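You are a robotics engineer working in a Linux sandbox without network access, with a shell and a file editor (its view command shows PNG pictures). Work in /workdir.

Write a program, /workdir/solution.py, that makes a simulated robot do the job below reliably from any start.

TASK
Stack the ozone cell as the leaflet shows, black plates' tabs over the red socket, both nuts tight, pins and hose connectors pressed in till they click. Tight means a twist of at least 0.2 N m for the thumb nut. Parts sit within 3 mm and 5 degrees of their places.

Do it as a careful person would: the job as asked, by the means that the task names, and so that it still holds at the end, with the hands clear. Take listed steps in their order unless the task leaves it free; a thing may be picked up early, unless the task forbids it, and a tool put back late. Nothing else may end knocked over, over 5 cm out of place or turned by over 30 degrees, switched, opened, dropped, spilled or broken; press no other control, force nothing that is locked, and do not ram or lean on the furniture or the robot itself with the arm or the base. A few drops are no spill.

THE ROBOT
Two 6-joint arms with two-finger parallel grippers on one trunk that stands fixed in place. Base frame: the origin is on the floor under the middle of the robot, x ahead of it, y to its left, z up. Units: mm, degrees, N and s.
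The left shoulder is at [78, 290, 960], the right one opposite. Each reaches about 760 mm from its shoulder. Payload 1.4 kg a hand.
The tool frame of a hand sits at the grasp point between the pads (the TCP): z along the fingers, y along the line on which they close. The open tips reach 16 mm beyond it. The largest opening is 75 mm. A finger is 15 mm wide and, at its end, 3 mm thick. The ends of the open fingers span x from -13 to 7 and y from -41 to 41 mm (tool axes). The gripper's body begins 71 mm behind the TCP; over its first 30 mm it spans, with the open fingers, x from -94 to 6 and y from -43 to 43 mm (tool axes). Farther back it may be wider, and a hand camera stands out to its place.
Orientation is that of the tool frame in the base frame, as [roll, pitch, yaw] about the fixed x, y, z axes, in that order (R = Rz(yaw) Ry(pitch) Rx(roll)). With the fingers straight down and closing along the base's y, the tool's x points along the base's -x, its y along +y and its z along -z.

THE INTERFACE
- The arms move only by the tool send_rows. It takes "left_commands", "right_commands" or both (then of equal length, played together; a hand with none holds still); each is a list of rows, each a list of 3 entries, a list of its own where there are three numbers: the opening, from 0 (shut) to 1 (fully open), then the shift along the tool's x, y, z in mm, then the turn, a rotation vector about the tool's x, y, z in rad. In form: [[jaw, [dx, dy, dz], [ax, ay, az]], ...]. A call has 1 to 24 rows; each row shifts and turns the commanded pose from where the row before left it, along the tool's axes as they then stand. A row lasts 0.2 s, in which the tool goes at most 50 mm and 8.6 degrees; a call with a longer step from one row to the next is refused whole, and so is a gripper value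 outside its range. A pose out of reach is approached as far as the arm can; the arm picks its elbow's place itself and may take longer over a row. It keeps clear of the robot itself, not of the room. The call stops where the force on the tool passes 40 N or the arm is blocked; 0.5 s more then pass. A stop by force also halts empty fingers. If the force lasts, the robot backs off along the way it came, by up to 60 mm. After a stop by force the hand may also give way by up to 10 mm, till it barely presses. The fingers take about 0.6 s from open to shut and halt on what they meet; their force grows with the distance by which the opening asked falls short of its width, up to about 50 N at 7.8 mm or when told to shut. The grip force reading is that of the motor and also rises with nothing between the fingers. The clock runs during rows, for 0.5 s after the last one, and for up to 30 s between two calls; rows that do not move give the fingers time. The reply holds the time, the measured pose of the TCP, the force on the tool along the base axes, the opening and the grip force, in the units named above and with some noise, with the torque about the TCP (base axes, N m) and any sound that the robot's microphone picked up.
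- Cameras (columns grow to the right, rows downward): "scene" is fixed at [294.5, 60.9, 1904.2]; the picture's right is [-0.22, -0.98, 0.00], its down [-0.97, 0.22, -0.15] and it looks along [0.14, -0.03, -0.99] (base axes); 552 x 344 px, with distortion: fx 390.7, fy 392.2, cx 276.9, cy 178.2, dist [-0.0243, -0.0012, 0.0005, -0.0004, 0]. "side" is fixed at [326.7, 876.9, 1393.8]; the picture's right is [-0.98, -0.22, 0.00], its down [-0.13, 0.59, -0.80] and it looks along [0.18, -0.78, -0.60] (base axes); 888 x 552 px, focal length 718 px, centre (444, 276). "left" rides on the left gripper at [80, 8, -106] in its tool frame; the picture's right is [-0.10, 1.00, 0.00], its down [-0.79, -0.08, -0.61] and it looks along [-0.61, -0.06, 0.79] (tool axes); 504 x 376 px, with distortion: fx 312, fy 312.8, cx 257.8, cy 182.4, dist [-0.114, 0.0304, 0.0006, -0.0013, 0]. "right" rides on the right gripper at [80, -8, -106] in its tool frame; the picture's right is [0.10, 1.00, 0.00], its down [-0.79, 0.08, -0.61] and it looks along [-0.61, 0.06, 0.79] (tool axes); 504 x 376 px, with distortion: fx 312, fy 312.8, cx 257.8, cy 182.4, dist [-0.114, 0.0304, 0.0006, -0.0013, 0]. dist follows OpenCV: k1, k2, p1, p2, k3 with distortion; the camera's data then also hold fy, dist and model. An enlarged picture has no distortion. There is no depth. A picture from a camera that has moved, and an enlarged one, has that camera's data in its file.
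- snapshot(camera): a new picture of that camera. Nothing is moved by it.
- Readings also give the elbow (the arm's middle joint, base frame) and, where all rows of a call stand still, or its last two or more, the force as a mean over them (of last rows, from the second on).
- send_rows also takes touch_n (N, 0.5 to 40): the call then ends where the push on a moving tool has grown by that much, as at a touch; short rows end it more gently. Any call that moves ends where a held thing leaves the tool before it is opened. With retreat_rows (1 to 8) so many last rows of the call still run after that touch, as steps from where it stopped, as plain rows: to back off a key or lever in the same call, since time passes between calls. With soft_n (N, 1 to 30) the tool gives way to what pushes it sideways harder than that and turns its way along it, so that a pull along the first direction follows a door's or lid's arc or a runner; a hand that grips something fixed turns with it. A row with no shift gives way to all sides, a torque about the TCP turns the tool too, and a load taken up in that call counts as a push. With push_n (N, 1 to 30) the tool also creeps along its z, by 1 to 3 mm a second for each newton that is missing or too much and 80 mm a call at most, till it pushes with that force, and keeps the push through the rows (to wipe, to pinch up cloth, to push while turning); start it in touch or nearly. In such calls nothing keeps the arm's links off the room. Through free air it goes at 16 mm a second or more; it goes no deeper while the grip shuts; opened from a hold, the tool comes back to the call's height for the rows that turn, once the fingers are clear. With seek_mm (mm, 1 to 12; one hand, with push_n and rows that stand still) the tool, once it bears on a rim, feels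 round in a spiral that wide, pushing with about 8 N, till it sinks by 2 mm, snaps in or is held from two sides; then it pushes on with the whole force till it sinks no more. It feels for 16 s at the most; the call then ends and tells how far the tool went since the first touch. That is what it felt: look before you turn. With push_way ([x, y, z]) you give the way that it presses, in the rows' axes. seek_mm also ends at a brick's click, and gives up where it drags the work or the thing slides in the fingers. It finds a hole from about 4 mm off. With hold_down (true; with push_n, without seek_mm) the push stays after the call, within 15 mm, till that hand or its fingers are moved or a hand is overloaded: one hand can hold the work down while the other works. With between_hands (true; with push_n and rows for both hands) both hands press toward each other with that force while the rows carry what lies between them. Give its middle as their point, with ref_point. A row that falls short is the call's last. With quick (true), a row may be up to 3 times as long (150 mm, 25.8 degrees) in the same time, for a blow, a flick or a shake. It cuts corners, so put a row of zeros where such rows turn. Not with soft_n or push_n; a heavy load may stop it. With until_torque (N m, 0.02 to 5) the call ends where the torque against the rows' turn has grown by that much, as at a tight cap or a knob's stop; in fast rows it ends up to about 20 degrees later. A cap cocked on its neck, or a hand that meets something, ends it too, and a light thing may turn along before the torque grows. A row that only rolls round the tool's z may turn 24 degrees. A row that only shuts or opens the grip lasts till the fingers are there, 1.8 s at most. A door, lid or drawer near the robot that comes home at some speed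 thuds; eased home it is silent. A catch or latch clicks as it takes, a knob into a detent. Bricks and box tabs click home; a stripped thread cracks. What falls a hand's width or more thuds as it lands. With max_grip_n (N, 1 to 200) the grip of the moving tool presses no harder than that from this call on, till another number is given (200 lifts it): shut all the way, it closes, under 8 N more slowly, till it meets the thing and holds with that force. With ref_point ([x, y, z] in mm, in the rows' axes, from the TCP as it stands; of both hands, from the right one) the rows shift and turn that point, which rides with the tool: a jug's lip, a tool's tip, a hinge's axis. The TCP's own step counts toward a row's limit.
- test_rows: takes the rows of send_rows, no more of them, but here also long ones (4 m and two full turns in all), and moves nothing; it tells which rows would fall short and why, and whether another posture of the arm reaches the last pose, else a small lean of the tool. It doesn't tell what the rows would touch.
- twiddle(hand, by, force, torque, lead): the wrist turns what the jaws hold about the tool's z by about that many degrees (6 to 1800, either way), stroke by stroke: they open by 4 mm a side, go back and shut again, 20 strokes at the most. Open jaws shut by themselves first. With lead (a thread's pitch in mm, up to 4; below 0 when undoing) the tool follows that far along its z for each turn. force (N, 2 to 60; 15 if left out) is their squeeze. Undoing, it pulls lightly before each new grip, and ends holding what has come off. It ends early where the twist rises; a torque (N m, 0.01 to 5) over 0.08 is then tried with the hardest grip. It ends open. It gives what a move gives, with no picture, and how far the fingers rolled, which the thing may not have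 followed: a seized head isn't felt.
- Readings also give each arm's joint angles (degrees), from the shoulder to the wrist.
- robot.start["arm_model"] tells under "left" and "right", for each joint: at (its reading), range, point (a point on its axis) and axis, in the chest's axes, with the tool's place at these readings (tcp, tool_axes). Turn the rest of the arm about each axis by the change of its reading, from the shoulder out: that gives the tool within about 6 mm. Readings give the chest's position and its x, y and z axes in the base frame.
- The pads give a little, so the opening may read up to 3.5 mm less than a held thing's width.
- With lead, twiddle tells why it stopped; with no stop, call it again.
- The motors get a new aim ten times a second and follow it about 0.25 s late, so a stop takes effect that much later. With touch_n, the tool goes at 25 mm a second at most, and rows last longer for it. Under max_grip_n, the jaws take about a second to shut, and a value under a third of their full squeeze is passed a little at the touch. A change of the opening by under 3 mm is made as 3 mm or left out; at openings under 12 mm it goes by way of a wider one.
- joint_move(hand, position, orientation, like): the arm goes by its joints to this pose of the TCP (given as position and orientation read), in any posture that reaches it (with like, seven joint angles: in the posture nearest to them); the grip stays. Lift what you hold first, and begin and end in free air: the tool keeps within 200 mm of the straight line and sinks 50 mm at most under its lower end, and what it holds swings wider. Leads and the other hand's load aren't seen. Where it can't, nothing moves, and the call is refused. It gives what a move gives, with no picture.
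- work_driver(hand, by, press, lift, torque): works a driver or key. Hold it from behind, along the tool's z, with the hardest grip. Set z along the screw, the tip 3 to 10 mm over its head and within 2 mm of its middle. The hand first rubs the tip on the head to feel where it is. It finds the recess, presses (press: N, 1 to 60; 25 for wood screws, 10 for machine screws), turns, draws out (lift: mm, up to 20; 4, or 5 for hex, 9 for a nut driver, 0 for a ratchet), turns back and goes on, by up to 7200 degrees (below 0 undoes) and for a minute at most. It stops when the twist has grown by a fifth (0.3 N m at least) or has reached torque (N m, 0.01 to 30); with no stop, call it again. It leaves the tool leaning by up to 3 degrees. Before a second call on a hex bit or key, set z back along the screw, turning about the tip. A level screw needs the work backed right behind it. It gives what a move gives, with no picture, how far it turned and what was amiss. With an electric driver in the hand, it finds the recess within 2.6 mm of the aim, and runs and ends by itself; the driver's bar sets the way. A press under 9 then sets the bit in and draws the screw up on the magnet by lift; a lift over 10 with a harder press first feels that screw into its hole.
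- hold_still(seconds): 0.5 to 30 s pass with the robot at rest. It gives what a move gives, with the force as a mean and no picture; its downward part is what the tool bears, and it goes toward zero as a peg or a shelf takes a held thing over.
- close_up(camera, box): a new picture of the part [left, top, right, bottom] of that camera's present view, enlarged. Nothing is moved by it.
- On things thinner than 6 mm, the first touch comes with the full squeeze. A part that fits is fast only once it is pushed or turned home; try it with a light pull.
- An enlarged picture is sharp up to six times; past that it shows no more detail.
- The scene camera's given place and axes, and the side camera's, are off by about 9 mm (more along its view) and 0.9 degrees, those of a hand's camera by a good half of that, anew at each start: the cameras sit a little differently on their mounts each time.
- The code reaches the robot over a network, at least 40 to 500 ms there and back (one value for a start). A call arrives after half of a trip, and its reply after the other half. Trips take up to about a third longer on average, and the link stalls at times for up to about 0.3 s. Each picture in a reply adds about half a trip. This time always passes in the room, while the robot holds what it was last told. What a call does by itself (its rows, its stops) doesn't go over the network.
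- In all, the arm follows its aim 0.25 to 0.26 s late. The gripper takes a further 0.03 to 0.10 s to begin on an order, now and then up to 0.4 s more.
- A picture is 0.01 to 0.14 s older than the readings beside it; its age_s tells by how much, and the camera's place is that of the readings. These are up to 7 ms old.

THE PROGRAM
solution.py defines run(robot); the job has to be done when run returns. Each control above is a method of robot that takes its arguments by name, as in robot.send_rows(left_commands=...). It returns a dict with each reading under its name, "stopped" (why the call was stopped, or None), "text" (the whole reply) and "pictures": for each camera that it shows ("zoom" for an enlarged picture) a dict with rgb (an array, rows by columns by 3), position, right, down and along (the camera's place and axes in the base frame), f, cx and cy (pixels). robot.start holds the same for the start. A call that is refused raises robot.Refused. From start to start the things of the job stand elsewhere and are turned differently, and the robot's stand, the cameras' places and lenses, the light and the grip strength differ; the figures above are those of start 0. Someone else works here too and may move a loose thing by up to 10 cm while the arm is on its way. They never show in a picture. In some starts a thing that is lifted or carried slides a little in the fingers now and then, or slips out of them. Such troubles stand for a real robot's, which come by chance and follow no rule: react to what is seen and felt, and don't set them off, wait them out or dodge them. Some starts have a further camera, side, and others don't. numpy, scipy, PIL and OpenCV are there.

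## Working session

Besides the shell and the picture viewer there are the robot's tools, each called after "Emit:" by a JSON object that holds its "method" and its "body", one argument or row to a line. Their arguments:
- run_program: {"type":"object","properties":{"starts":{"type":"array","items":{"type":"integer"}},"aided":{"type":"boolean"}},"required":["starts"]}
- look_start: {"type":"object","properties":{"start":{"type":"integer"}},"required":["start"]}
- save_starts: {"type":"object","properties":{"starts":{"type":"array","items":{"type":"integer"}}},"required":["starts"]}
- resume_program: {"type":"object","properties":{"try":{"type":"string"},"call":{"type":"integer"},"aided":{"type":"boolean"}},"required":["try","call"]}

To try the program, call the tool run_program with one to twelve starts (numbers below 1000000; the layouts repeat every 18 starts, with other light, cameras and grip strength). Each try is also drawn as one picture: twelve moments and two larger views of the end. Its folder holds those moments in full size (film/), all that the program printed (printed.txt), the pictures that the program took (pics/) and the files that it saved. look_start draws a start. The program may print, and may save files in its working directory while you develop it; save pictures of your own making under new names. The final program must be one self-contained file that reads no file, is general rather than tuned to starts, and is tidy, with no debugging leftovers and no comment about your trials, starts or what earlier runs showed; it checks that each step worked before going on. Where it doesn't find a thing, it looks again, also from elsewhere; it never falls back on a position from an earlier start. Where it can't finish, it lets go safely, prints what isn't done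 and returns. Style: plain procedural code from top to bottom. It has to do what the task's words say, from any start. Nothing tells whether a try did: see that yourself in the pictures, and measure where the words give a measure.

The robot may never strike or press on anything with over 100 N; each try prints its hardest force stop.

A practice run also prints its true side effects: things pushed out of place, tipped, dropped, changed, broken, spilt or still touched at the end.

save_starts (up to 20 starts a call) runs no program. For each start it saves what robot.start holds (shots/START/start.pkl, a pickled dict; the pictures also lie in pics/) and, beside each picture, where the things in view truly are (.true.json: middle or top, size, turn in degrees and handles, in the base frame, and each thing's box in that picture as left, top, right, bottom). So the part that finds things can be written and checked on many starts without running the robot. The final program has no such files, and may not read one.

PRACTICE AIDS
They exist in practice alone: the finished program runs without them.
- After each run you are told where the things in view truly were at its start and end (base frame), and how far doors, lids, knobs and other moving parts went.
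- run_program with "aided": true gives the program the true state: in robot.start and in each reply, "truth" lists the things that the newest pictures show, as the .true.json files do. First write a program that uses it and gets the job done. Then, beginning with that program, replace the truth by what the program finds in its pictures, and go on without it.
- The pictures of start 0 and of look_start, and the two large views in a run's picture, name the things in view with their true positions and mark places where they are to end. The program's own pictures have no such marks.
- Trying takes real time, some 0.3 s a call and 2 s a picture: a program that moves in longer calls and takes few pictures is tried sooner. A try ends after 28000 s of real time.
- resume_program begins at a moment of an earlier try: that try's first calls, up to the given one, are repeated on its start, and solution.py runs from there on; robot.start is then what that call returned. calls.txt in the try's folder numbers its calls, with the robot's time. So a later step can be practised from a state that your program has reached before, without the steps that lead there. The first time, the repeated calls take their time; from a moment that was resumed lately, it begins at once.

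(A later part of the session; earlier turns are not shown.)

View /workdir/tmp/a.png

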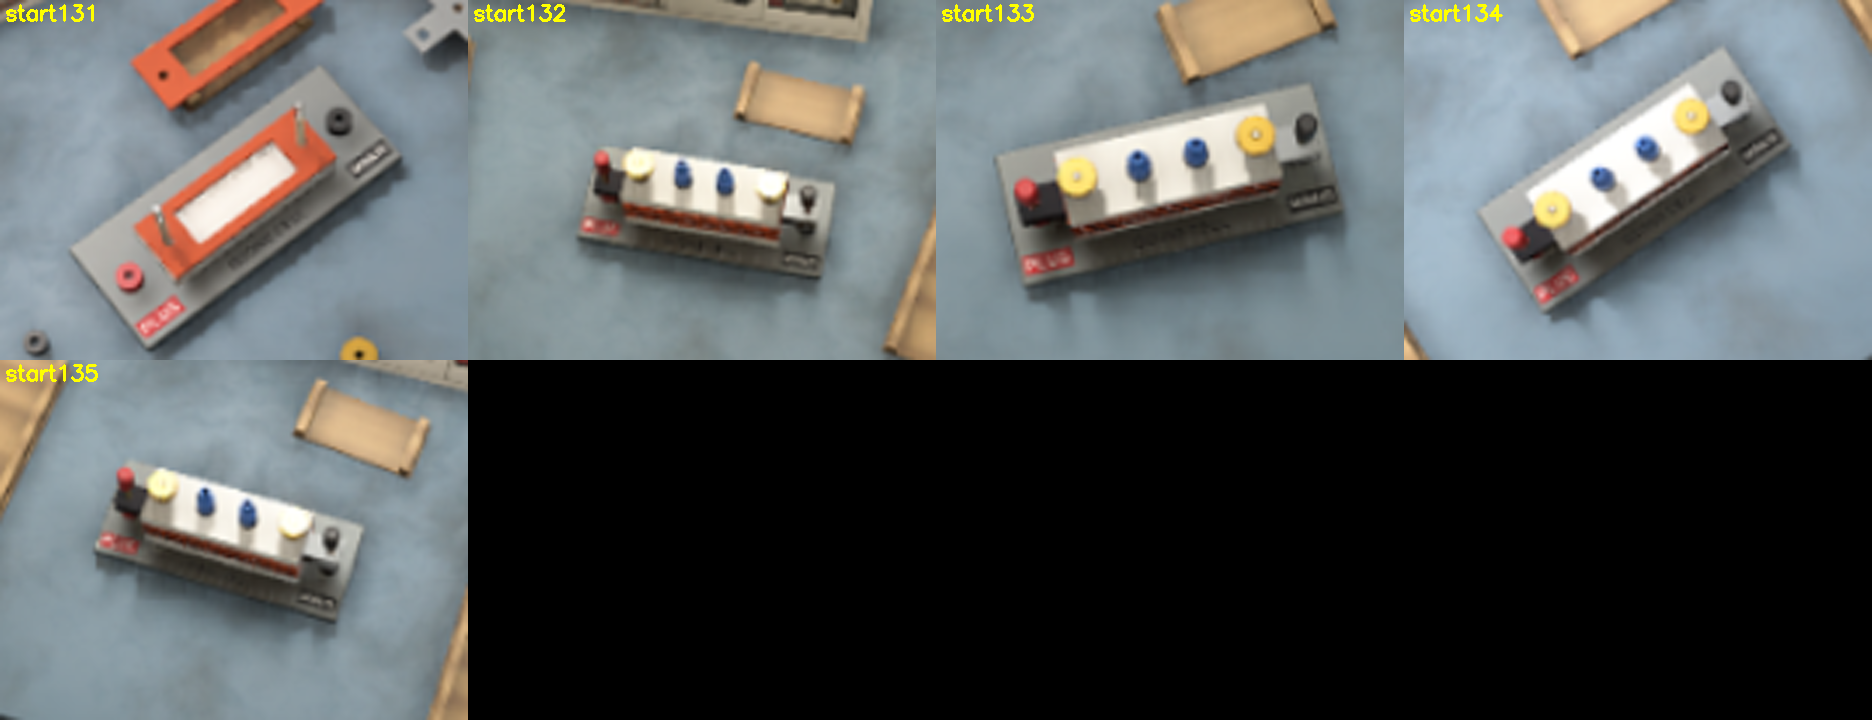

